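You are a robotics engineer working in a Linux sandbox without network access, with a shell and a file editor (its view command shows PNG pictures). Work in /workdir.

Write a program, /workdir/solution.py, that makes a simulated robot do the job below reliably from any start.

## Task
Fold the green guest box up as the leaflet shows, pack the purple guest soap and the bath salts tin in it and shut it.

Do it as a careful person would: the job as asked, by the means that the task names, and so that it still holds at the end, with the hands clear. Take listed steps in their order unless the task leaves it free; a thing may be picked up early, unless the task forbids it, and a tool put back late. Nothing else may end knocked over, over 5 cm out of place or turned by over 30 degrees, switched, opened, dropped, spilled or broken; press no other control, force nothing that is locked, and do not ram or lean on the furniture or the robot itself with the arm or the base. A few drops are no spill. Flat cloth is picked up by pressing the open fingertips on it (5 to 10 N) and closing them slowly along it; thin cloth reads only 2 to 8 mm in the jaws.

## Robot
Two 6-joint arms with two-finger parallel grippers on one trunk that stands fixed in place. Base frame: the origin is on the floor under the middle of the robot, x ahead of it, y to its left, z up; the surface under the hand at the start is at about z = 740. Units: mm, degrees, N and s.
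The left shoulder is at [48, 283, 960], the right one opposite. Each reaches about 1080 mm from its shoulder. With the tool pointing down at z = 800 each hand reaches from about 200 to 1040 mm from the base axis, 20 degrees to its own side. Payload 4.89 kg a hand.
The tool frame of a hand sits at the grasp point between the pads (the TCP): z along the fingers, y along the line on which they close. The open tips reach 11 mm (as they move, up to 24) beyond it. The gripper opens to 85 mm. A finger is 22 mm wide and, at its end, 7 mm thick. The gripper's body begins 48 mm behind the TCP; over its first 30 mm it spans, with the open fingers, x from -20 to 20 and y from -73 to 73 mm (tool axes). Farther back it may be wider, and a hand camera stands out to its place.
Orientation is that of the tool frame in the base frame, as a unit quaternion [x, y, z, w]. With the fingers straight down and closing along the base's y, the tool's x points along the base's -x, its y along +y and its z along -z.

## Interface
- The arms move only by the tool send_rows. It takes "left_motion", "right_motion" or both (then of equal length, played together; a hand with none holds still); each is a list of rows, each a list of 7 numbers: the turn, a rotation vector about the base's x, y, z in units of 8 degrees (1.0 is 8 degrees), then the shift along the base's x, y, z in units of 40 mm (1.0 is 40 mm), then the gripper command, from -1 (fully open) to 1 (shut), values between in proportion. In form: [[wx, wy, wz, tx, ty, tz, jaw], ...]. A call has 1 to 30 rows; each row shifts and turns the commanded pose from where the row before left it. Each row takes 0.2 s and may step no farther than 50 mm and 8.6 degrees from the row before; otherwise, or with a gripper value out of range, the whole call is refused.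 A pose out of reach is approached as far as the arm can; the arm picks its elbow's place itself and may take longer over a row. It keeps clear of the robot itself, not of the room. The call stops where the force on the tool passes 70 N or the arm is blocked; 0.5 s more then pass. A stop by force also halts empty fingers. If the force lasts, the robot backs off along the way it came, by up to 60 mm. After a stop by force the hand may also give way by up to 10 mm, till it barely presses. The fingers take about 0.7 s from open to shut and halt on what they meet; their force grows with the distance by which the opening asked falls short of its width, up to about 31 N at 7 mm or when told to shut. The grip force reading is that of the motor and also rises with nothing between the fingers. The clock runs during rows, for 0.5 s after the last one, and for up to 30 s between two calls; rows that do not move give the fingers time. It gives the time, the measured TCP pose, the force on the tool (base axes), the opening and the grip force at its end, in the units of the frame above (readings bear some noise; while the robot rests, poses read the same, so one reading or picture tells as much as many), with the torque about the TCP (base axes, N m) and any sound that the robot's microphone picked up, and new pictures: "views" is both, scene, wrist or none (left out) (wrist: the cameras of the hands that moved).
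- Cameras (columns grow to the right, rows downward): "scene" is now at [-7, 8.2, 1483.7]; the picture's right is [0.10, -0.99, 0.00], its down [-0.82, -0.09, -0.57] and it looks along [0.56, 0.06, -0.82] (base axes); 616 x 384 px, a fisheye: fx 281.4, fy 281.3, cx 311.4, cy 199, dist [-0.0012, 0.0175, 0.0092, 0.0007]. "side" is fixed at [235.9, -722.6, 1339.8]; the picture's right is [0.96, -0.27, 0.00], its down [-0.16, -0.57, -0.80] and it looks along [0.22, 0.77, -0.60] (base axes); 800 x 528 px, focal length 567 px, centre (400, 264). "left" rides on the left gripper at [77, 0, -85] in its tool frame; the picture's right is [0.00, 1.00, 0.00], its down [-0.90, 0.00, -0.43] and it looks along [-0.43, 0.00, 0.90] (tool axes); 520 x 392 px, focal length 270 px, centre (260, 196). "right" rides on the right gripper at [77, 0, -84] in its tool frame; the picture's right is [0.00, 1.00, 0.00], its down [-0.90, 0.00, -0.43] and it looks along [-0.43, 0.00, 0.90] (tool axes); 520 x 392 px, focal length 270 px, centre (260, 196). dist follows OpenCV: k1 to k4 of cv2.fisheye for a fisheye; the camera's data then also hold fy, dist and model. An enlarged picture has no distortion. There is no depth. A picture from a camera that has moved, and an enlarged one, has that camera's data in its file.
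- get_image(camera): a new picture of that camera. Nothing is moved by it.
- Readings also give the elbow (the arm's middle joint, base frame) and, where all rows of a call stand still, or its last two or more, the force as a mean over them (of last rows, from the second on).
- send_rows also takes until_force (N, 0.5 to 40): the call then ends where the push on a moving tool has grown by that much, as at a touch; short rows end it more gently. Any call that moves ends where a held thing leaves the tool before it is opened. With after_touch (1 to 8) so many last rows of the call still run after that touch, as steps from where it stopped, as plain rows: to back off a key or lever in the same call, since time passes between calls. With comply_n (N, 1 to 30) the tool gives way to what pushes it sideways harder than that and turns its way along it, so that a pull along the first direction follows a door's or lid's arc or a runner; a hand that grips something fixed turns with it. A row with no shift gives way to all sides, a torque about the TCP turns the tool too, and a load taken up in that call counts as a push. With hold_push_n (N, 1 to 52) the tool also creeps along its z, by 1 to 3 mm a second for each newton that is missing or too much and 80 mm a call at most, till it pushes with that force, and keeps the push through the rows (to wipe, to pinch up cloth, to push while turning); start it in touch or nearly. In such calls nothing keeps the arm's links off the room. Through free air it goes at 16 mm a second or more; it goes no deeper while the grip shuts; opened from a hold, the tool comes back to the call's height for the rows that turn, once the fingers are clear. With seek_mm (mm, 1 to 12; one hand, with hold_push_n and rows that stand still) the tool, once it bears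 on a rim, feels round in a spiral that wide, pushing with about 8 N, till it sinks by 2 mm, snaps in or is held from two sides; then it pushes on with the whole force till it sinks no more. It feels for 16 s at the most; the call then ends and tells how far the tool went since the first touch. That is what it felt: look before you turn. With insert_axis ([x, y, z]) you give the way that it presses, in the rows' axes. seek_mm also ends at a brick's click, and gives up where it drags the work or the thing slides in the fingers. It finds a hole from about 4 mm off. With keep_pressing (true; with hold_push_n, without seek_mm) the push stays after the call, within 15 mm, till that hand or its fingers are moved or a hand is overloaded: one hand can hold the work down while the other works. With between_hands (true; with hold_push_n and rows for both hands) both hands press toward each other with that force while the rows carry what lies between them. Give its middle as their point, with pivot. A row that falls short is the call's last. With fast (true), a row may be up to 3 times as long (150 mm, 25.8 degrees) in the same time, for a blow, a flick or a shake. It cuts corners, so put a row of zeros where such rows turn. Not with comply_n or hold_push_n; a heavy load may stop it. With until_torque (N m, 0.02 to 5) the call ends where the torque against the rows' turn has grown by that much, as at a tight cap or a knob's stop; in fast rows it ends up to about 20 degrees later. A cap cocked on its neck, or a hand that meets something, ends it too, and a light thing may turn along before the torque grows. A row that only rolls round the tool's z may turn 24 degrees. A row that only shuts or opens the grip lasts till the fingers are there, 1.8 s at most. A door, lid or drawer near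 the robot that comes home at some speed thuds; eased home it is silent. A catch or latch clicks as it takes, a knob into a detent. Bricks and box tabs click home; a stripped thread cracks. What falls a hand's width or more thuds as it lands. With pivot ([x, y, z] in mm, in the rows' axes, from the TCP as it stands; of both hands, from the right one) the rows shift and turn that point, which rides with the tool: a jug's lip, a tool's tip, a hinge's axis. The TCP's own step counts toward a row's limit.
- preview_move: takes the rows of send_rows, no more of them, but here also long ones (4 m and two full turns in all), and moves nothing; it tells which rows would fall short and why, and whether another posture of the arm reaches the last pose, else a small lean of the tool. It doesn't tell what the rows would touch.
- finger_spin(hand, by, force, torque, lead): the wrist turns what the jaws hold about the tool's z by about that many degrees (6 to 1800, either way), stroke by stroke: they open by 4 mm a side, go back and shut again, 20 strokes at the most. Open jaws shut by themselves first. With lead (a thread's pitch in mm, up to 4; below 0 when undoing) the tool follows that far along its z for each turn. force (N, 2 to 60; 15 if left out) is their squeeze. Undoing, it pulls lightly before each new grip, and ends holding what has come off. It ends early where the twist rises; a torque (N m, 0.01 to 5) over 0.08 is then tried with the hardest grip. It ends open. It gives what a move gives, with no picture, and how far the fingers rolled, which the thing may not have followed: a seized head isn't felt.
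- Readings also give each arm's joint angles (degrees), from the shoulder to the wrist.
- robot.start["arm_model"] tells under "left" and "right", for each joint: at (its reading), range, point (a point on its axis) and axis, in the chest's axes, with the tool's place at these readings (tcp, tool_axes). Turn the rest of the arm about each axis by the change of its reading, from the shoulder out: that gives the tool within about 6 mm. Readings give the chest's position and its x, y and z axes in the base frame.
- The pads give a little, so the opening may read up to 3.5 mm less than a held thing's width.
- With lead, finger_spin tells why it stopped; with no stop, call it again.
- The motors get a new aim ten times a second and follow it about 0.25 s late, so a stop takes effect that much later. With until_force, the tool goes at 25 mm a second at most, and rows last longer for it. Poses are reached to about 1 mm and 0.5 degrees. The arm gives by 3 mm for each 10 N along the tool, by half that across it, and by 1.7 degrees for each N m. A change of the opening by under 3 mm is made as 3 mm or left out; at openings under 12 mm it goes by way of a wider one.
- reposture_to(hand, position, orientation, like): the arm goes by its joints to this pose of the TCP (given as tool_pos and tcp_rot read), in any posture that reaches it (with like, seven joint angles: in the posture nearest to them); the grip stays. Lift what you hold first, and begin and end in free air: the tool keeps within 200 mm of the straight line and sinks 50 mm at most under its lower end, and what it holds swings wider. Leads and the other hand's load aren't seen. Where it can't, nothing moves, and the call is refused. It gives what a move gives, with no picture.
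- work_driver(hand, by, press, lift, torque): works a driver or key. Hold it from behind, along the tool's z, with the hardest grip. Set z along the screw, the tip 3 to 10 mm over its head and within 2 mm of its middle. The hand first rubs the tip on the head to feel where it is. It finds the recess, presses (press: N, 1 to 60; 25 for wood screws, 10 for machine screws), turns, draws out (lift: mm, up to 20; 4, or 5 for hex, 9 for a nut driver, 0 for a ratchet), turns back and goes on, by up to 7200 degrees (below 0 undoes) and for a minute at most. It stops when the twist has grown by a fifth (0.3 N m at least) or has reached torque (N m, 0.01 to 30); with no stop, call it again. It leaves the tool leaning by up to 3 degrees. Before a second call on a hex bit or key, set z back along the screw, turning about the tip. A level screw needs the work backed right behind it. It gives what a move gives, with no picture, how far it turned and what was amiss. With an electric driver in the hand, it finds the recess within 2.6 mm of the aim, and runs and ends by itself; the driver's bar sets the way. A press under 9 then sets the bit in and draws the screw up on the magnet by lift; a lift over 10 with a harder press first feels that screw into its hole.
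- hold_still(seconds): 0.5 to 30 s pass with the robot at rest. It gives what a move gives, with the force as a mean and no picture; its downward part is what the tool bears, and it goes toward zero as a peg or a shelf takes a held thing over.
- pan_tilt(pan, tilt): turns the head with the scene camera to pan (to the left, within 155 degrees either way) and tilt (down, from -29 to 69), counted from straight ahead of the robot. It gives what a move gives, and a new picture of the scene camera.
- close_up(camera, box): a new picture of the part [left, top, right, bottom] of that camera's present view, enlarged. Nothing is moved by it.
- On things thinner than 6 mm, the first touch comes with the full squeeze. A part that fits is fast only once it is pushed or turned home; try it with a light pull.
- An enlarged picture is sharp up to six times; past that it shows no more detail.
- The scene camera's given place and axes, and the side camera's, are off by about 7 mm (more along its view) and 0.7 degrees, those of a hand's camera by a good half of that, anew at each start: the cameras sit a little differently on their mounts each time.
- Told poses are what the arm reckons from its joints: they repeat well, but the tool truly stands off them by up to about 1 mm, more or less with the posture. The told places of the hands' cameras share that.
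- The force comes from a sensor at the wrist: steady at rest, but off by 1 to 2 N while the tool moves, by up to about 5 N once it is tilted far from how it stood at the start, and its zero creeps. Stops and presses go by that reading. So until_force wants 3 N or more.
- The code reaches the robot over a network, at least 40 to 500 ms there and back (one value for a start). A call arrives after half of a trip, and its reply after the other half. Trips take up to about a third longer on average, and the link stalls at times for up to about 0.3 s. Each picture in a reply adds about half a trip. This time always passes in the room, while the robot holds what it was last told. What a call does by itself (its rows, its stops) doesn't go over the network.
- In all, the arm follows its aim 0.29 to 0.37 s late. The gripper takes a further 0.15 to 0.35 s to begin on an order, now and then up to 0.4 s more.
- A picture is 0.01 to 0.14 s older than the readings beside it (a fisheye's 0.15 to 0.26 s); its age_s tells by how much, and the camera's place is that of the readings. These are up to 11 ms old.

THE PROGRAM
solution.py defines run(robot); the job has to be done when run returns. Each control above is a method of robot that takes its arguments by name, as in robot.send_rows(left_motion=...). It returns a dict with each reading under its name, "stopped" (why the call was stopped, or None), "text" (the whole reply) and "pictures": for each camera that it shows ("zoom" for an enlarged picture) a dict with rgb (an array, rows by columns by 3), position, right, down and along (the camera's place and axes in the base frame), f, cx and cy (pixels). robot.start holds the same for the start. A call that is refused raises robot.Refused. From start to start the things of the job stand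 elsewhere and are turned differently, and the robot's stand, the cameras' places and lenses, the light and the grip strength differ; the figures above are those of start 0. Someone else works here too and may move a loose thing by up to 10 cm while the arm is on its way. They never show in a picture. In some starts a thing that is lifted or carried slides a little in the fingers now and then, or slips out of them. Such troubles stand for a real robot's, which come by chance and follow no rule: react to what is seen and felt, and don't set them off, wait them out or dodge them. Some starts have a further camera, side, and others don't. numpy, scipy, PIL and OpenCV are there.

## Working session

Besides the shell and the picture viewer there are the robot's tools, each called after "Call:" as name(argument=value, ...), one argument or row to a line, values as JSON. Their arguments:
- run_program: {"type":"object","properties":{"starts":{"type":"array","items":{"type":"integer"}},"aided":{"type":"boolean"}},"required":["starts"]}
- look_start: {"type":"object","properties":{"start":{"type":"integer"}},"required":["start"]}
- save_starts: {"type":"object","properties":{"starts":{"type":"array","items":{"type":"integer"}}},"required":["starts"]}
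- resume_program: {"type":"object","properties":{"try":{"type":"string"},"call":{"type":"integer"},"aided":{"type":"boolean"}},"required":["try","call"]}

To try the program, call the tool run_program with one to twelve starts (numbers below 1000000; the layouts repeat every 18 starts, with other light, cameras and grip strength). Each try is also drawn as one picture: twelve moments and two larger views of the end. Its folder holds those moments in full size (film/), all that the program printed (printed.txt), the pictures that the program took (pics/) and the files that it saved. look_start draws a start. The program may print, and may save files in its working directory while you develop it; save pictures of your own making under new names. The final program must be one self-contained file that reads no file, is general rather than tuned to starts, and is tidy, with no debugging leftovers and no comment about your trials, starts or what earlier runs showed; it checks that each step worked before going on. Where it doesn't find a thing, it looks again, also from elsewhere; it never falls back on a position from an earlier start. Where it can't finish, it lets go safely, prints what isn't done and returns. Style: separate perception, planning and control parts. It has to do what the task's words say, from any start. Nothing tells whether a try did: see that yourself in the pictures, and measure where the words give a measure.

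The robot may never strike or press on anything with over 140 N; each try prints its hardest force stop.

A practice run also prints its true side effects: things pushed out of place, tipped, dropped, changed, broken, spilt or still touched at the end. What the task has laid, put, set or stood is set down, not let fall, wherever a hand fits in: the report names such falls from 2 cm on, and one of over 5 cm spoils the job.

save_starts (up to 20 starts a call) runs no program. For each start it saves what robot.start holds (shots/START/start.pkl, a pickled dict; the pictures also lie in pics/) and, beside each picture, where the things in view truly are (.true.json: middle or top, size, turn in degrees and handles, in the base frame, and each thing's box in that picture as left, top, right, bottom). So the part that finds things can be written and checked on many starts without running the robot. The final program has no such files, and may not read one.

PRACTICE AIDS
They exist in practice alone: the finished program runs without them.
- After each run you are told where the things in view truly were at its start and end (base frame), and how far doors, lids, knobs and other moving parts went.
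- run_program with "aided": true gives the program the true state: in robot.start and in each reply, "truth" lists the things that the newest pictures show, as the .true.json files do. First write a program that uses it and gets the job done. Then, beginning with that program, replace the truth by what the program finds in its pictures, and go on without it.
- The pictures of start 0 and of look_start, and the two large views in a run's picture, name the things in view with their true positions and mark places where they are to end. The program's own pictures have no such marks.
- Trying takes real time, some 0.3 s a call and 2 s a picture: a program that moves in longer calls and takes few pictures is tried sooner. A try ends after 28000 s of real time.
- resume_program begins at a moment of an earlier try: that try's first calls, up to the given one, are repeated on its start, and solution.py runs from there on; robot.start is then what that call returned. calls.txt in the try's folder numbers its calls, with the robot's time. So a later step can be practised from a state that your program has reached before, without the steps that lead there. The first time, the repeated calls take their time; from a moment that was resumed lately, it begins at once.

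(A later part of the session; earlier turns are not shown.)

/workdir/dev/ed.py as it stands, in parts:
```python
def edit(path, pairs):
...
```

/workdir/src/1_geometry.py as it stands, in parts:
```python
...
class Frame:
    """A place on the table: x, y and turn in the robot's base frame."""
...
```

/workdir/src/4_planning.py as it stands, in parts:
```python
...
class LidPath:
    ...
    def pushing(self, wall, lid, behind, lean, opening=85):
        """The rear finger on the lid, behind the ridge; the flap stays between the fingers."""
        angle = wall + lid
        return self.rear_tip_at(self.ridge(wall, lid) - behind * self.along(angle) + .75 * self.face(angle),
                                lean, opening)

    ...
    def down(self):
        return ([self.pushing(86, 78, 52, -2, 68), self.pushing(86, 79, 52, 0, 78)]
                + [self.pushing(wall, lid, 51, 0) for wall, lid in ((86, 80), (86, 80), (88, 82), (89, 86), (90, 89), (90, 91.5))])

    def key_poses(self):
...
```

```bash
cd /workdir; cut -c1-170 runs/048_start44/log.txt | head -75
```

```text
#171 == pack soap t0
  #172 lift_off t356 L(14.6 -16.9 99.9) e(0.1 -0.5 0) F(0 -1 -0) w28.1 
  #173 park t358 R(-153.2 -459.5 249.6) e(-0.8 -1.0 -0.4) F(1 0 0) w0.0 
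  #174 search t361 L(273.7 125.8 170.0) e(0.5 -0.4 0) F(0 -1 -0) w85.0 
#175 ITEM soap floor 5.0 (1.1 -0.1 0.4) ('true', '(201.1 113.8 14.0)', 0)
  #176 hover t364 L(202.0 113.8 85.0) e(0.1 0.5 -0.1) F(-0 -0 0) w76.4 
#177 ITEM soap floor 5.0 (-1.4 1.2 0.2) ('true', '(201.1 113.8 14.0)', 0)
  #178 pick t366 L(200.2 115.1 63.9) e(-0.1 -0.4 -0.3) F(-0 -1 0) w62.4 
  #179 pick t368 L(200.1 115.4 15.3) e(-0.2 -0.1 0.1) F(0 -1 0) w62.4 
  #180 pick t371 L(200.3 115.4 12.2) e(-0.2 0 0.2) F(0 -1 0) w46.0  left_mean force: [0.28, -0.35, 0.42] right_mean force: [0.54, 0.2, 0.16]
  #181 carry t375 L(-0.6 149.3 85.0) e(-0.6 -0.7 -0.6) F(0 -1 -0) w46.0 
  #182 carry t378 L(-14.2 29.6 87.9) e(-1.0 -0.7 -0.5) F(0 0 0) w60.5 
TOSS soap [  0. 150.   0.] [-10.  60.   0.]
#182 !! Trouble tossed 
  #183 let_go t378 R(-153.2 -459.6 249.7) e(-0.7 -1.0 -0.3) F(1 0 0) w0.0  left_mean force: [0.17, 0.12, 0.11] right_mean force: [0.59, 0.26, 0.22]
  #184 let_go t381 L(-14.3 29.8 199.8) e(-1.0 -0.5 -0.4) F(0 -1 -0) w74.5 
  #185 let_go t383 L(227.5 333.2 248.8) e(-0.7 -1.4 -1.2) F(0 -1 0) w0.0 
#185 == pack soap t383
  #186 look_in t386 L(-30.9 -3.3 99.4) e(-1.0 -0.5 -0.6) F(0 0 -0) w0.0 
#187 LOC err(-0.2 -0.7 0.2) truemoved(-0.8 0.4 0.3) BW=25 FBE=93 FS=91 FW=95 FW=90 IW=86 NBE=93 NFE=90 NS=91 NW=95 WT=94 0.3s
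  #188 search t389 L(276.2 124.6 169.9) e(0.8 0.5 -0.1) F(-0 -0 0) w85.0 
#189 ITEM soap floor 5.0 None ('true', '(8.1 -8.0 11.0)', 180)
  #190 search t391 L(20.2 -0.6 169.7) e(0.1 -0.7 -0.3) F(0 -1 -0) w85.0 
#191 ITEM soap floor 1.5 (-2.8 -1.7 0.4) ('true', '(8.1 -8.0 11.0)', 180)
  #192 hover t393 L(4.6 -7.9 85.5) e(-0.2 0.6 0.4) F(0 -0 0) w76.4 
#193 ITEM soap floor 1.5 (-2.3 -1.4 0.2) ('true', '(8.1 -8.0 11.0)', 180)
  #194 pick t394 L(5.7 -8.5 64.6) e(0.3 -0.3 0.4) F(-0 -1 0) w62.4 
  #195 pick t397 L(5.3 -8.2 11.2) e(-0.1 0.0 -0.5) F(-0 -0 0) w62.4 
  #196 pick t399 L(5.2 -8.2 8.0) e(-0.3 0 -0.5) F(-0 -1 0) w46.0  left_mean force: [-0.01, -0.64, 0.3] right_mean force: [0.72, -0.11, 0.15]
  #197 carry t401 L(-30.0 -3.4 85.7) e(0.1 -0.4 0.1) F(0 -1 -1) w46.0 
#198 LOC err(-0.1 0.3 0.0) truemoved(0.2 0.7 -0.2) BW=25 FBE=93 FS=91 FW=95 FW=90 IW=86 NBE=93 NFE=90 NS=91 NW=95 WT=94 0.4s
  #199 carry t403 L(-29.8 -2.7 85.2) e(0.1 0.3 -0.4) F(0 -1 -1) w46.0 
  #200 set_down t404 L(-29.6 -2.7 32.4) e(0.3 0.3 -0.1) F(0 -1 -0) w46.0 
  #201 set_down t406 L(-29.5 -2.9 8.0) e(0.0 0.0 0.0) F(-0 -0 1) w46.0 stopped in row 1 (left hand): the force on the tool changed by as much as was asked; the commanded 
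  #202 set_down t408 L(-29.5 -2.8 100.2) e(0 0.1 0.1) F(0 -1 0) w52.3 
  #203 look_in t409 L(-30.6 -2.4 100.1) e(-0.6 0.7 0.0) F(0 -1 -0) w52.3 
#204 LOC err(0.3 -2.9 0.1) truemoved(0.1 -0.3 0) BW=25 FBE=93 FS=91 FW=95 FW=90 IW=86 NBE=93 NFE=90 NS=91 NW=95 WT=94 0.3s
#205 ITEM soap floor 1.5 (-1.0 -0.7 0.6) ('true', '(-27.7 -0.8 11.0)', 180)
#205 == pack tin t409
  #206 search t412 L(275.4 126.5 170.5) e(0.8 -0.4 0.5) F(-1 -1 0) w85.0 
#207 ITEM tin floor 5.0 (-0.7 0.6 60.0) ('true', '(296.6 134.5 14.0)', 0)
  #208 hover t414 L(295.7 134.8 84.9) e(-0.5 -0.6 -0.2) F(0 -1 0) w80.3 
#209 ITEM tin floor 5.0 (-1.2 -0.4 60.0) ('true', '(296.6 134.5 14.0)', 0)
  #210 pick t415 L(294.9 134.7 64.2) e(-0.4 0.1 0.1) F(0 -0 0) w65.9 
  #211 pick t417 L(295.0 134.8 16.8) e(-0.4 0.2 0.4) F(-0 -1 0) w65.9 
  #212 pick t420 L(295.0 134.9 13.5) e(-0.4 0.2 0.6) F(-0 -1 1) w49.5  left_mean force: [0.04, -0.53, 0.32] right_mean force: [0.79, -0.07, 0.34]
  #213 carry t423 L(29.8 150.7 85.7) e(-0.1 0.7 0.1) F(-0 -1 -0) w49.5 
  #214 carry t425 L(30.4 29.9 88.2) e(0.5 0 -0.3) F(0 -1 0) w63.6 
TOSS tin [ 30. 150.   0.] [30. 60.  0.]
#214 !! Trouble tossed 
  #215 let_go t426 R(-154.9 -455.1 249.7) e(0.2 -0.1 -0.3) F(1 -1 1) w0.0 
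  #216 let_go t428 L(30.3 30.0 200.6) e(0.4 0 0.4) F(-0 -0 -0) w78.8 
  #217 let_go t431 L(231.5 334.9 250.2) e(0.2 -0.5 0.2) F(-0 -1 0) w0.0 
#217 == pack tin t431
  #218 look_in t434 L(-29.7 -3.2 100.5) e(0.4 -0.2 0.5) F(0 -0 -0) w0.0 
#219 LOC err(0.3 -0.2 0.0) truemoved(-0.3 2.9 -0.1) BW=25 FBE=93 FS=91 FW=95 FW=90 IW=86 NBE=93 NFE=90 NS=91 NW=95 WT=94 0.5s
  #220 search t437 L(274.7 124.5 169.9) e(0.2 0 0.1) F(0 -1 -0) w84.6 
#221 ITEM tin floor 5.0 None ('true', '(34.6 24.0 11.0)', 0)
  #222 search t440 L(19.6 0.1 170.1) e(-0.5 0.0 0.3) F(1 -0 -0) w84.6 
#223 ITEM tin floor 1.5 (-0.1 0.8 63.0) ('true', '(34.6 24.0 11.0)', 0)
  #224 hover t441 L(35.1 25.2 85.0) e(0.3 0.5 0) F(0 -0 0) w80.0 
#225 ITEM tin floor 1.5 (-0.6 0.3 63.0) ('true', '(34.6 24.0 11.0)', 0)
#225 == shut_lid  t441
  #226 hold_for t445 L(48.2 63.9 124.3) e(0.1 -1.0 0.5) F(-0 -2 -0) w32.4 
#227 LOC err(-0.4 -0.2 -0.1) truemoved(-0.3 0.2 0) BW=25 FBE=93 FS=91 FW=95 FW=90 IW=86 NBE=93 NFE=90 NS=91 WT=94 0.3s
  #228 press t446 L(47.9 65.4 65.9) e(0.0 0.3 0.2) F(0 -2 -0) w32.4 T0.04 
  #229 press t448 L(48.6 64.4 54.4) e(0.6 -0.4 8.4) F(-1 -1 22) w33.9 T0.09 
  #230 shut_lid t450 R(-49.8 -247.1 117.7) e(0.2 0.0 0.2) F(2 -2 1) w85.0 
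#231 LOC err(1.1 0.6 -0.3) truemoved(0.4 0.2 0.1) BW=25 FBE=93 FS=91 FW=95 F=44 FW=90 IW=86 NBE=93 NS=91 NW=95 WT=94 0.2s
  #232 shut_lid t452 R(-50.3 -190.4 76.3) e(-0.3 0.1 -0.1) F(3 -1 1) w85.0 
  #233 shut_lid t456 R(-50.2 31.6 138.6) e(-0.3 0.0 0.5) F(2 -2 0) w85.0 
  #234 shut_lid t458 R(-49.9 16.1 85.2) e(0.1 0.9 0.8) F(0 1 2) w58.1 
  #235 shut_lid t460 R(-50.5 20.1 69.8) e(-0.5 0.2 -0.6) F(1 2 2) w58.1 
  #236 shut_lid t462 R(-50.6 47.0 53.5) e(-0.5 0.7 -0.4) F(1 -1 2) w85.0 
  #237 shut_lid t464 R(-50.6 47.3 133.6) e(-0.5 0.9 -0.3) F(1 0 -0) w85.0 
```

```bash
cd /workdir; grep -H "!!" runs/0{39,40,41,42,43}*/log.txt | cut -c1-200; ls runs | tail -30 | tr '\n' ' '; cat runs/043_start44/printed.txt; sed -n '/== pack soap/,$p' runs/043_start44/log.txt | cut -c1-190 | head -24
```

```text
runs/039_start22/log.txt:#200 !! Trouble the tin slipped from the fingers 
runs/041_start27/log.txt:#182 !! Trouble the soap does not lie in its place 
runs/043_start21/log.txt:#171 !! Trouble the edge of the far wing could not be lifted 
runs/043_start44/log.txt:#181 !! Trouble the soap slipped from the fingers 
runs/043_start44/log.txt:#196 !! Trouble the soap was not found 
runs/043_start44/log.txt:#211 !! Trouble the soap was not found 
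036_start8 037_start18 037_start19 037_start26 037_start31 038_start31 039_start20 039_start22 039_start36 039_start49 040_start36 041_start23 041_start27 041_start28 041_start29 042_start30 042_start32 042_start33 042_start34 043_start21 043_start24 043_start25 043_start35 043_start44 043_start52 044_start44 045_start44 046_start44 047_start44 048_start44 Gave up packing the soap: the soap was not found. Not done: packing the soap, packing the tin, shutting the lid.
#171 == pack soap t354
  #172 lift_off t362 L(14.8 -16.6 99.5) e(0.3 -0.3 -0.4) F(0 -1 -0) w28.1 
  #173 park t365 R(-152.6 -459.0 249.3) e(-0.2 -0.5 -0.7) F(1 1 0) w0.0 
  #174 search t368 L(273.8 126.0 169.6) e(0.6 -0.2 -0.4) F(-0 -1 0) w85.0 
#175 ITEM soap floor 5.0 (0.5 -0.7 0.1) ('true', '(201.1 113.8 14.0)', 0)
  #176 fetch t371 L(201.7 112.7 84.3) e(0.5 -0.2 -0.8) F(0 -1 0) w76.4 
#177 ITEM soap floor 5.0 (-1.4 1.2 0.3) ('true', '(201.1 113.8 14.0)', 0)
  #178 pick t372 L(200.2 115.1 35.9) e(-0.1 -0.4 0.7) F(0 -0 0) w62.4 
  #179 pick t374 L(200.4 114.9 15.7) e(0.1 -0.6 0.5) F(0 -0 0) w62.4 
  #180 pick t377 L(200.3 115.0 12.5) e(0 -0.5 0.5) F(0 -1 1) w46.0  left_mean force: [0.43, -0.4, 0.5] right_mean force: [0.2, 0.31, 0.37]
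  #181 carry t380 L(6.7 15.2 73.7) e(0.0 0.0 0.0) F(0 -0 1) w41.7 stopped in row 13 (left hand): the held thing left the tool; the commanded pose is now the measured one stopped in row 13 (l
#181 !! Trouble the soap slipped from the fingers 
  #182 let_go t381 R(-152.4 -458.6 249.7) e(0.1 0 -0.3) F(0 -0 1) w0.0 
  #183 let_go t384 L(6.8 16.0 199.7) e(0.2 0.8 -0.5) F(-0 -0 -1) w56.9 
  #184 let_go t386 L(228.0 335.3 249.6) e(-0.4 0.7 -0.4) F(-0 -0 -0) w0.0 
#184 == pack soap t386
  #185 search t388 L(273.4 126.0 169.7) e(0.2 -0.2 -0.3) F(0 -1 0) w85.0 
#186 ITEM soap floor 5.0 None ('true', '(-21.5 -33.3 11.0)', 180)
  #187 search t390 L(19.9 0.8 169.3) e(-0.1 0.8 -0.7) F(0 -1 0) w85.0 
#188 ITEM soap floor 1.5 None ('true', '(-21.5 -33.3 11.0)', 180)
  #189 search t392 L(147.1 63.4 170.0) e(0.5 0.3 0) F(0 -0 -0) w85.0 
#190 ITEM soap floor 0.0 None ('true', '(-21.5 -33.3 11.0)', 180)
  #191 search t394 L(273.2 226.3 170.4) e(0 0.1 0.4) F(-0 -1 0) w85.0 
#192 ITEM soap floor 0.0 None ('true', '(-21.5 -33.3 11.0)', 180)
```

```bash
cd /workdir; cat dev/build.sh; cat src/1_geometry.py src/2_box.py
```

```text
#!/bin/sh
# build.sh [dev files...] : final program + optional dev hooks -> solution.py
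cd /workdir; cat src/[1-6]_*.py "$@" > solution.py; python3 -m py_compile solution.py
"""Folds the green guest box as its leaflet shows, packs the soap and the tin, and shuts it.

Parts: geometry, the box, perception, planning, control, the job.
Units are mm, degrees and newtons. Most poses are given in the box's own frame: the origin lies
on the table under the middle of the base, u points to the far side, v to the front wall, z up.
"""
import re
from functools import partial
from itertools import product
from typing import NamedTuple

import cv2
import numpy as np
from scipy import ndimage, optimize
from scipy.spatial.transform import Rotation

# ======================================================================================
# Geometry
# ======================================================================================

U, V, Z = np.eye(3)
TABLE = 740.0
HANDS = ('left', 'right')


class Trouble(Exception):
    """A step did not work."""


def vec(*values):
    return np.array(values, float)


def unit(v):
    return v / (np.linalg.norm(v, axis=-1, keepdims=True) + 1e-12)


def sind(angle):
    return np.sin(np.radians(angle))


def cosd(angle):
    return np.cos(np.radians(angle))


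def turn(axis, angle):
    return Rotation.from_rotvec(np.radians(angle) * axis)


def rectangle_gap(points, half):
    """Distance from a level rectangle round the origin; below 0 within it."""
    over = np.abs(points[..., :2]) - half
    return np.linalg.norm(np.maximum(over, 0), axis=-1) + np.minimum(over.max(-1), 0)


def finger_reach(opening):
    """How far the fingertips stand beyond the TCP; they swing on an arc as they close."""
    return np.sqrt(59.4 ** 2 - (opening / 2 - 5.33) ** 2) - 35.3


class Pose(NamedTuple):
    """Place and orientation of a TCP, and the opening of the jaws."""
    p: np.ndarray
    R: Rotation
    w: float

    @property
    def tips(self):
        return self.p + self.R.apply(Z) * finger_reach(self.w)

    def moved(self, shift):
        return self._replace(p=self.p + shift)

    def backed(self, distance):
        return self.moved(-distance * self.R.apply(Z))

    def opened(self, opening):
        return self._replace(w=opening)

    def at_height(self, z):
        return self.moved((z - self.tips[2]) * Z)


class Frame:
    """A place on the table: x, y and turn in the robot's base frame."""

    def __init__(self, x, y, yaw):
        self.place = vec(x, y, yaw)
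        self.origin = vec(x, y, TABLE)
        self.rot = turn(Z, yaw)

    def to_base(self, points):
        return self.origin + np.asarray(points) @ self.rot.as_matrix().T

    def from_base(self, points):
        return (np.asarray(points) - self.origin) @ self.rot.as_matrix()

    def pose_to_base(self, pose):
        return Pose(self.to_base(pose.p), self.rot * pose.R, pose.w)

    def pose_from_base(self, pose):
        return Pose(self.from_base(pose.p), self.rot.inv() * pose.R, pose.w)


ON_TABLE = Frame(0, 0, 0)


class Obstacle(NamedTuple):
    """A rectangle on the table that the box and the hands keep off."""
    frame: Frame
    half: np.ndarray
    height: float
    recedes: float

    def gap(self, points):
        local = self.frame.from_base(points)
        gap = rectangle_gap(local, self.half) + self.recedes * local[..., 2]
        return np.where(local[..., 2] > self.height, np.inf, gap)


# ======================================================================================
# The box
# ======================================================================================

CARD = 1.5
WALL = 54.1
LID = 116.9


class Panel(NamedTuple):
    """A piece of the flat blank: what it hangs on, its crease, and its outline."""
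    parent: str
    hinge: np.ndarray
    out: np.ndarray
    outline: list


def mirrored(half):
    return half + [(-u, v) for u, v in reversed(half)]


def blank_panels():
    panels = {
        'base': Panel('', vec(0, 0, 0), U, mirrored([(81, -62), (81, 62)])),
        'front wall': Panel('base', vec(0, 62, 0), V, mirrored([(81.7, 62), (81.7, 116)])),
        'wall top': Panel('front wall', vec(0, 116, 0), V, mirrored([(78.6, 116), (78.6, 120.7)])),
        'inner wall': Panel('wall top', vec(0, 120.7, 0), V, mirrored([(78.6, 120.7), (75.6, 172.8)])),
        'back wall': Panel('base', vec(0, -62, 0), -V, mirrored([(81, -62), (81, -116.1)])),
        'lid': Panel('back wall', vec(0, -116.1, 0), -V, mirrored([(77.6, -116.1), (77.6, -233)])),
        'flap': Panel('lid', vec(0, -233, 0), -V, mirrored([(73.1, -233), (61.2, -280)])),
    }
    side = [(81, -59.6), (135, -59.6), (135, 59.6), (81, 59.6)]
    ear = [(83.9, 59.6), (133.4, 59.6), (133.4, 99), (123.7, 119), (83.9, 119)]
    tab = [(30, 172.8), (61, 172.8), (61, 175), (30, 175)]
    wing = [(77.4, -121.2), (87.9, -124.2), (97.3, -130.8), (105.9, -140.5), (115.7, -155.5),
            (124.3, -173), (124.3, -210.3), (77.4, -228.5)]
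    for where, su in (('near', -1), ('far', 1)):
        panels[where + ' side'] = Panel('base', 81 * su * U, su * U, [(su * u, v) for u, v in side])
        panels[where + ' wing'] = Panel('lid', 77.4 * su * U, su * U, [(su * u, v) for u, v in wing])
        panels[where + ' tab'] = Panel('inner wall', 172.8 * V, V, [(su * u, v) for u, v in tab])
        for end, sv in ((' back ear', -1), (' front ear', 1)):
            panels[where + end] = Panel(where + ' side', 59.6 * sv * V, sv * V,
                                        [(su * u, sv * v) for u, v in ear])
    return panels


PANELS = blank_panels()
SLOTS = [[(su * u, v) for u, v in ((26.3, 55), (63.2, 55), (63.2, 59), (26.3, 59))] for su in (-1, 1)]


def panel_moves(angles):
    """For each panel, the turn and the shift that take it from the flat blank to where it stands."""
    moves = {'base': (np.eye(3), np.zeros(3))}
    for name, panel in list(PANELS.items())[1:]:
        R, shift = moves[name] = moves[panel.parent]
        if angles.get(name):
            fold = turn(np.cross(panel.out, Z), angles[name]).as_matrix()
            pivot = panel.hinge + CARD / 2 * Z
            moves[name] = R @ fold, shift + R @ (pivot - fold @ pivot)
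    return moves


def raised(outline, z=CARD / 2):
    return np.column_stack([outline, np.full(len(outline), z)])


def box_shape(angles):
    """Outlines of all panels, folded by the given angles."""
    return {name: raised(PANELS[name].outline) @ R.T + shift for name, (R, shift) in panel_moves(angles).items()}


def rim_points(outline, spacing):
    """Points along an outline, clear of its corners, and the way out of the outline at each."""
    points, outward = [], []
    for a, b in zip(outline, np.roll(outline, -1, axis=0)):
        count = int(np.linalg.norm(b - a) / spacing)
        normal = unit(np.cross(b - a, Z))
        points += [a + (b - a) * (i + .5) / count for i in range(count)]
        outward += [normal * np.sign(normal @ (a - outline.mean(0)))] * count
    return np.reshape(points, (-1, 3)), np.reshape(outward, (-1, 3))


def within(outline, points):
    """Whether points lie inside a convex outline."""
    corners = np.asarray(outline)
    edges = np.roll(corners, -1, axis=0) - corners
    offsets = points[:, None, :2] - corners
    sides = edges[:, 0] * offsets[..., 1] - edges[:, 1] * offsets[..., 0]
    return (sides > 0).all(1) | (sides < 0).all(1)


def edge_points():
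    """Points along the flat panels' outlines and the slots: their panel, place and way off the panel."""
    rims = [(name, *rim_points(raised(panel.outline), 5)) for name, panel in PANELS.items()]
    for slot in SLOTS:
        points, outward = rim_points(raised(slot), 3)
        rims.append(('base', points, -outward))
    return (np.concatenate([[name] * len(points) for name, points, _ in rims]),
            np.vstack([rim[1] for rim in rims]), np.vstack([rim[2] for rim in rims]))


def hanging_on(creases):
    """The panels that move with any of the creases."""
    names = list(creases)
    for name, panel in PANELS.items():
        if panel.parent in names:
            names.append(name)
    return names


def card_depths(moves, eye, points):
    """How far from the eye each line of sight through the points first meets card."""
    nearest = np.full(len(points), np.inf)
    for name, (R, shift) in moves.items():
        start, rays = (eye - shift) @ R, unit(points - eye) @ R
        depths = (CARD / 2 - start[2]) / (rays[:, 2] + 1e-12)
        spots = start + depths[:, None] * rays
        hit = (depths > 0) & within(PANELS[name].outline, spots)
        if name == 'base':
            hit &= ~np.any([within(slot, spots) for slot in SLOTS], axis=0)
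        nearest[hit] = np.minimum(nearest, depths)[hit]
    return nearest


class BoxState:
    """Where the box lies, how its folded creases stand, and which have not been seen since they were worked."""

    def __init__(self, frame):
        self.frame = frame
        self.angles = {}
        self.unsure = set()


LOCKED = {'near side': 91, 'far side': 91, 'near front ear': 90, 'far front ear': 90,
          'front wall': 90, 'wall top': 87, 'inner wall': 93}
UNLOCKED = {'near side': 77, 'far side': 77, 'front wall': 51, 'wall top': 36, 'inner wall': 70}
SHUT = {'back wall': 89, 'lid': 91, 'flap': 88, 'near wing': 92, 'far wing': 92}


class Item(NamedTuple):
    """A thing to pack: its length, the width across which it is gripped, and its height."""
    name: str
    length: float
    width: float
    height: float


SOAP = Item('soap', 72, 46, 18)
TIN = Item('tin', 50, 50, 19)
TRAY_FLOOR = 5
```

```bash
cd /workdir; sed -n '1,256p' src/3_perception.py
```

```text
# ======================================================================================
# Perception
# ======================================================================================

class View:
    """A picture with its camera. mount is the camera's true shift and tilt, in its own axes."""

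    def __init__(self, picture, mount=None):
        self.picture = picture
        self.rgb = np.asarray(picture['rgb'], np.float32)
        self.set_mount(np.zeros(6) if mount is None else mount)
        r, g, b = cv2.split(cv2.GaussianBlur(self.rgb, (0, 0), .7))
        green = (g - r > .08 * (g + r) + 3) & (g > b)
        ground = (r - g > .02 * r) & (r - b > .14 * r) & (r > 55)
        self.kind = green.astype(np.float32) - ground

    def set_mount(self, mount):
        told = np.column_stack([self.picture[key] for key in ('right', 'down', 'along')])
        self.position = self.picture['position'] + told @ mount[:3]
        self.axes = told @ Rotation.from_rotvec(np.radians(mount[3:])).as_matrix()

    def project(self, points):
        """Array indices (column, row) of points of the base frame."""
        camera = self.picture
        x, y, z = np.moveaxis((points - self.position) @ self.axes, -1, 0)
        if camera.get('model') == 'fisheye':
            r = np.hypot(x, y) + 1e-9
            angle = np.arctan2(r, z)
            scale = angle / r * (1 + sum(k * angle ** (2 * i + 2) for i, k in enumerate(camera['dist'])))
        else:
            scale = 1 / np.maximum(z, 5)
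        return np.stack([camera['cx'] - .5 + camera['f'] * x * scale,
                         camera['cy'] - .5 + camera.get('fy', camera['f']) * y * scale], -1)

    def pixel_size(self, points):
        return np.linalg.norm(points - self.position, axis=-1) / self.picture['f']

    def from_above(self, layer, centre, radius, step, z=0):
        """A layer laid out on a level plane: rows run along x, columns along y."""
        ticks = np.arange(-radius, radius + step / 2, step)
        x, y = np.meshgrid(centre[0] + ticks, centre[1] + ticks, indexing='ij')
        points = np.stack([x, y, np.full_like(x, TABLE + z)], -1)
        return sample(layer, self.project(points)), points


def sample(layer, pixels):
    pixels = np.asarray(pixels, np.float32)
    return cv2.remap(layer, pixels[..., 0], pixels[..., 1], cv2.INTER_LINEAR)


def fill(size, polygons):
    mask = np.zeros(size, np.float32)
    for polygon in polygons:
        cv2.fillPoly(mask, [np.round(np.clip(polygon, -2e4, 2e4) * 16).astype(np.int32)], 1, shift=4)
    return mask


def largest_blob(mask):
    labels, count = ndimage.label(mask)
    return labels == 1 + np.argmax(np.bincount(labels.ravel())[1:]) if count else mask.astype(bool)


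def rough_frame(view, box, radius, turns, step=4):
    """Slides and turns the box's shadow over the picture; None if it fits nowhere."""
    half = 320
    kind, points = view.from_above(view.kind, box.frame.origin, radius + half, step)
    size = (2 * half // step + 1,) * 2
    best, place = .45, None
    for yaw in box.frame.place[2] + np.asarray(turns):
        frame = Frame(*box.frame.place[:2], yaw)
        rays = [frame.to_base(p) - view.position for p in box_shape(box.angles).values()]
        cast = [view.position + r * (TABLE - view.position[2]) / r[:, 2:] for r in rays]
        mask = fill(size, [(c - frame.origin + half)[:, 1::-1] / step for c in cast])
        scores = cv2.matchTemplate(kind, 2 * mask - cv2.dilate(mask, np.ones((13, 13))), cv2.TM_CCORR)
        row, column = np.unravel_index(scores.argmax(), scores.shape)
        if scores.max() / mask.sum() > best:
            best = scores.max() / mask.sum()
            place = (*points[row + half // step, column + half // step, :2], yaw)
    return place and Frame(*place)


class EdgeMatches:
    """The box's edges that a camera should see, each point with the picture's edge found within reach."""
    NAMES, POINTS, OUTWARD = edge_points()
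    SPAN = np.arange(-24, 24.1, .5)

    def __init__(self, view, frame, angles, reach, ignored=()):
        self.view, self.names, self.points = view, self.NAMES, self.POINTS
        moves, eye = panel_moves(angles), frame.from_base(view.position)
        middle = self.placed(moves, self.POINTS)
        facing = ((self.placed(moves, self.POINTS + Z) - middle) * (eye - middle)).sum(1)
        self.points = self.POINTS + np.sign(facing)[:, None] * CARD / 2 * Z
        outward = self.placed(moves, self.POINTS + self.OUTWARD) - middle
        across = unit(np.cross(middle - eye, self.placed(moves, self.POINTS + np.cross(self.OUTWARD, Z)) - middle))
        across *= np.sign((across * outward).sum(1))[:, None]

        distances, sizes = np.linalg.norm(middle - eye, axis=1), view.pixel_size(frame.to_base(middle))
        own, beyond, far = (card_depths(moves, eye, middle + k * sizes[:, None] * across) - distances
                            for k in (-3, 2.5, 6))
        inside = middle - 2 * outward
        seen = card_depths(moves, eye, inside) > np.linalg.norm(inside - eye, axis=1) - .3
        seen &= np.isfinite(own) & (beyond > 8) & ~np.isin(self.NAMES, hanging_on(ignored))
        bare = np.isinf(beyond)

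        corners = frame.to_base(self.placed(moves, self.points))
        pixels = view.project(corners)
        normals = unit(view.project(corners + frame.rot.apply(across)) - pixels)
        lines = pixels[:, None] + self.SPAN[:, None] * normals[:, None]
        kind = sample(view.kind, lines)
        offsets, found = self.search(sample(view.rgb, lines), kind, bare, reach / sizes)

        self.expected = self.NAMES[seen & (kind[:, 42] != 0) & (kind[:, 54] != 0)]
        self.against = np.count_nonzero(seen & bare & np.isinf(far) & ((kind[:, 42] < -.6) | (kind[:, 55] > .6)))
        keep = seen & found
        self.names, self.points, self.normals = self.NAMES[keep], self.points[keep], normals[keep]
        self.sizes, self.weights = sizes[keep], np.where(bare, 1, .5)[keep]
        self.found = (pixels + offsets[:, None] * normals)[keep]

    def placed(self, moves, points):
        result = np.empty_like(points)
        for name, (R, shift) in moves.items():
            result[self.names == name] = points[self.names == name] @ R.T + shift
        return result

    def search(self, colours, kind, bare, reach):
        """Along each line, the nearest step from green to table or, if not bare, to another shade of green."""
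        slopes = ndimage.gaussian_filter1d(colours, 1.6, axis=1, order=1)
        strength = np.where(bare[:, None], slopes[..., 0] - slopes[..., 1], np.linalg.norm(slopes, axis=2) - 2)
        deep, inside, close, outside, far = (np.roll(kind, shift, axis=1) for shift in (10, 6, -4, -7, -10))
        steps = np.where(bare[:, None], (inside > .6) & (np.minimum(close, outside) < -.6),
                         (np.maximum(inside, deep) > .6) & (np.maximum(np.abs(outside), far) > .6))
        steps &= (strength > 1) & (strength >= ndimage.maximum_filter1d(strength, 5, axis=1))
        steps &= np.abs(self.SPAN) <= np.minimum(reach, 18)[:, None] + 1
        index = np.where(steps, np.abs(self.SPAN), 99).argmin(1).clip(1, len(self.SPAN) - 2)
        before, peak, after = (strength[np.arange(len(index)), index + k] for k in (-1, 0, 1))
        return self.SPAN[index] + .25 * (before - after) / np.minimum(before - 2 * peak + after, -1e-6), steps.any(1)

    def misses(self, frame, moves):
        pixels = self.view.project(frame.to_base(self.placed(moves, self.points)))
        return ((pixels - self.found) * self.normals).sum(1) * self.sizes


class Sighting(NamedTuple):
    """The box as fitted to pictures; settled tells that the edges alone fix its place."""
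    frame: Frame
    angles: dict
    mount: np.ndarray
    settled: bool


LOOSE, HELD = vec(12, 12, 5), vec(1.5, 1.5, .7)


def fit_box(views, start, angles, leeway=LOOSE, ignored=(), calibrate=False):
    """Fits the box's place and folded creases, or the camera's mount too; None if the edges disagree."""
    count = 3 + len(angles)
    centre = np.r_[start.place, list(angles.values()), [0] * 6 * calibrate]
    spread = np.r_[leeway, [3] * len(angles), ([3.5] * 3 + [.35] * 3) * calibrate]

    def unpack(values):
        for view in views * calibrate:
            view.set_mount(values[count:])
        return Frame(*values[:3]), dict(zip(angles, values[3:count]))

    def residuals(values):
        frame, folds = unpack(values)
        moves = panel_moves(folds)
        misses = np.concatenate([m.misses(frame, moves) * m.weights for m in matches]) / (reach / 3)
        return np.r_[np.sign(misses) * np.sqrt(np.log1p(misses ** 2)) * reach / 3, (values - centre) / spread]

    values = centre
    for reach in (14, 8, 4, 2.5) if leeway is LOOSE else (6, 4, 2.5):
        matches = [EdgeMatches(view, *unpack(values), reach, ignored) for view in views]
        result = optimize.least_squares(residuals, values, x_scale=spread, ftol=1e-4)
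        values = result.x
    frame, folds = unpack(values)
    for match in matches:
        close = np.abs(match.misses(frame, panel_moves(folds))) < np.maximum(1.3, 1.5 * match.sizes)
        if close.sum() < max(20, .4 * len(match.expected), 5 * match.against):
            return None
    doubt = np.linalg.pinv(result.jac.T @ result.jac)[:3, :3] * np.outer(*[vec(1, 1, np.radians(100))] * 2)
    return Sighting(frame, folds, values[count:], np.linalg.eigvalsh(doubt)[-1] < .8)


def locate_box(view, box, held):
    """The box in one picture of a hand's camera, or None. One that is not held may have been moved."""
    seen = held and fit_box([view], box.frame, box.angles, HELD, box.unsure)
    if seen:
        return seen
    seen = fit_box([view], box.frame, box.angles, LOOSE, box.unsure)
    if not seen:
        rough = rough_frame(view, box, 132, range(-32, 33, 4))
        seen = rough and fit_box([view], rough, box.angles, LOOSE, box.unsure)
    return seen if seen and seen.settled else None


def crease_angles(view, box, ranges):
    """Of the angles in ranges, those at which most edges of their panels show; None if few ever do."""
    panels, reach = hanging_on(ranges), 2 * len(ranges)
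    best, found = -np.inf, None
    for values in product(*ranges.values()):
        angles = {**box.angles, **dict(zip(ranges, values))}
        match = EdgeMatches(view, box.frame, angles, reach)
        close = np.exp(-(match.misses(box.frame, panel_moves(angles)) / (.75 * reach)) ** 2)
        score = 1.5 * close[np.isin(match.names, panels)].sum() - .5 * np.isin(match.expected, panels).sum()
        if score > 4 and score - match.against > best:
            best, found = score - match.against, angles
    seen = found and fit_box([view], box.frame, found, HELD)
    return found and {name: (seen.angles if seen else found)[name] for name in ranges}


def find_tray(view):
    rgb, points = view.from_above(view.rgb, (450, 100), 440, 4, 6)
    r, g, b = cv2.split(rgb)
    red = (r > 1.15 * g) & (r - g > 2 * (g - b) + 15) & (points[..., 0] > 170) & (points[..., 0] < 720)
    blob = largest_blob(ndimage.binary_opening(red, np.ones((2, 2))))
    if blob.sum() < 300:
        return None
    (x, y), size, yaw = cv2.minAreaRect(points[blob][:, :2].astype(np.float32))
    return Obstacle(Frame(x, y, yaw), vec(*size) / 2 + 2, 30, 0)


def find_leaflet(view, blank):
    """Finds the leaflet's foot as the long line beyond the blank where wood turns to white."""
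    step = 4
    rgb, points = view.from_above(view.rgb, (600, blank.origin[1]), 440, step)
    r, g, b = cv2.split(rgb)
    yellow = (r - b) / (r + g + b + 30)
    usable = ((r >= g - 2) & (r < 1.5 * g) & (r > 70)).astype(np.float32)
    fall = np.clip(np.roll(yellow, 2, 0) - np.roll(yellow, -2, 0), -.05, .08)
    fall *= np.roll(usable, 2, 0) * np.roll(usable, -2, 0)
    fall[(points[..., 0] < blank.origin[0] + 90) | (points[..., 0] > 800)] = 0
    middle = (len(fall) - 1) / 2
    best, foot = .012, None
    for yaw in range(-30, 31):
        warp = cv2.getRotationMatrix2D((middle, middle), -yaw, 1)
        scores = cv2.blur(cv2.warpAffine(fall, warp, fall.shape), (420 // step, 3))
        row, column = np.unravel_index(scores.argmax(), scores.shape)
        if scores.max() > best:
            column, row = cv2.invertAffineTransform(warp) @ (column, row, 1)
            best, foot = scores.max(), Frame(*points[0, 0, :2] + step * vec(row, column), yaw)
    return foot and Obstacle(Frame(*foot.to_base(93 * U)[:2], foot.place[2]), vec(97, 220), 270, .6)


def outline_fit(layer, allowed, outline, normals):
    """Where an outline is brighter inside than outside all round: its score and a mask of the spot."""
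    def shifted(by):
        return cv2.warpAffine(layer, np.float32([[1, 0, -by[1]], [0, 1, -by[0]]]), layer.shape)
    contrast = np.array([shifted(p - 2 * n) - shifted(p + 1.5 * n) for p, n in zip(outline, normals)])
    whole = np.where(allowed, np.percentile(contrast, 20, axis=0), 0)
    if whole.max() < 12:
        return 0, None
    scores = np.where(whole > .5 * whole.max(), contrast.mean(0), 0)
    return scores.max(), largest_blob(scores > .9 * scores.max())
```

```bash
cd /workdir; python3 - <<'EOF'
import re,glob,ast
s=''.join(open(f).read() for f in sorted(glob.glob('src/[1-6]_*.py')))
t=ast.parse(s); names=[]
for n in ast.walk(t):
    if isinstance(n,(ast.FunctionDef,ast.ClassDef)): names.append(n.name)
    if isinstance(n,ast.Name) and isinstance(n.ctx,ast.Store) and n.id.isupper(): names.append(n.id)
for n in set(names):
    if len(re.findall(r'\b'+n+r'\b',s))<2: print('unused',n)
print(max(len(l) for l in s.split('\n')), [i for i,l in enumerate(s.split('\n')) if len(l)>120])
EOF
grep -n "ON_TABLE" -r src dev/*.py | cut -c1-120
```

```text
unused ON_TABLE
131 [886]
src/1_geometry.py:105:ON_TABLE = Frame(0, 0, 0)
```

```bash
cd /workdir; python3 - <<'EOF'
exec(open('dev/ed.py').read())
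edit('1_geometry.py',[("ON_TABLE = Frame(0, 0, 0)\n\n\n","")])
edit('4_planning.py',[('''        return ([self.pushing(86, 78, 52, -2, 68), self.pushing(86, 79, 52, 0, 78)]
                + [self.pushing(wall, lid, 51, 0) for wall, lid in ((86, 80), (86, 80), (88, 82), (89, 86), (90, 89), (90, 91.5))])
''','''        steps = ((86, 80), (86, 80), (88, 82), (89, 86), (90, 89), (90, 91.5))
        return ([self.pushing(86, 78, 52, -2, 68), self.pushing(86, 79, 52, 0, 78)]
                + [self.pushing(wall, lid, 51, 0) for wall, lid in steps])
''')])
EOF
dev/build.sh; wc -l solution.py; rm -rf /tmp/src_049; cp -r src /tmp/src_049; mkdir -p backup; cp solution.py backup/solution_049.py
```

```text
1685 solution.py
```

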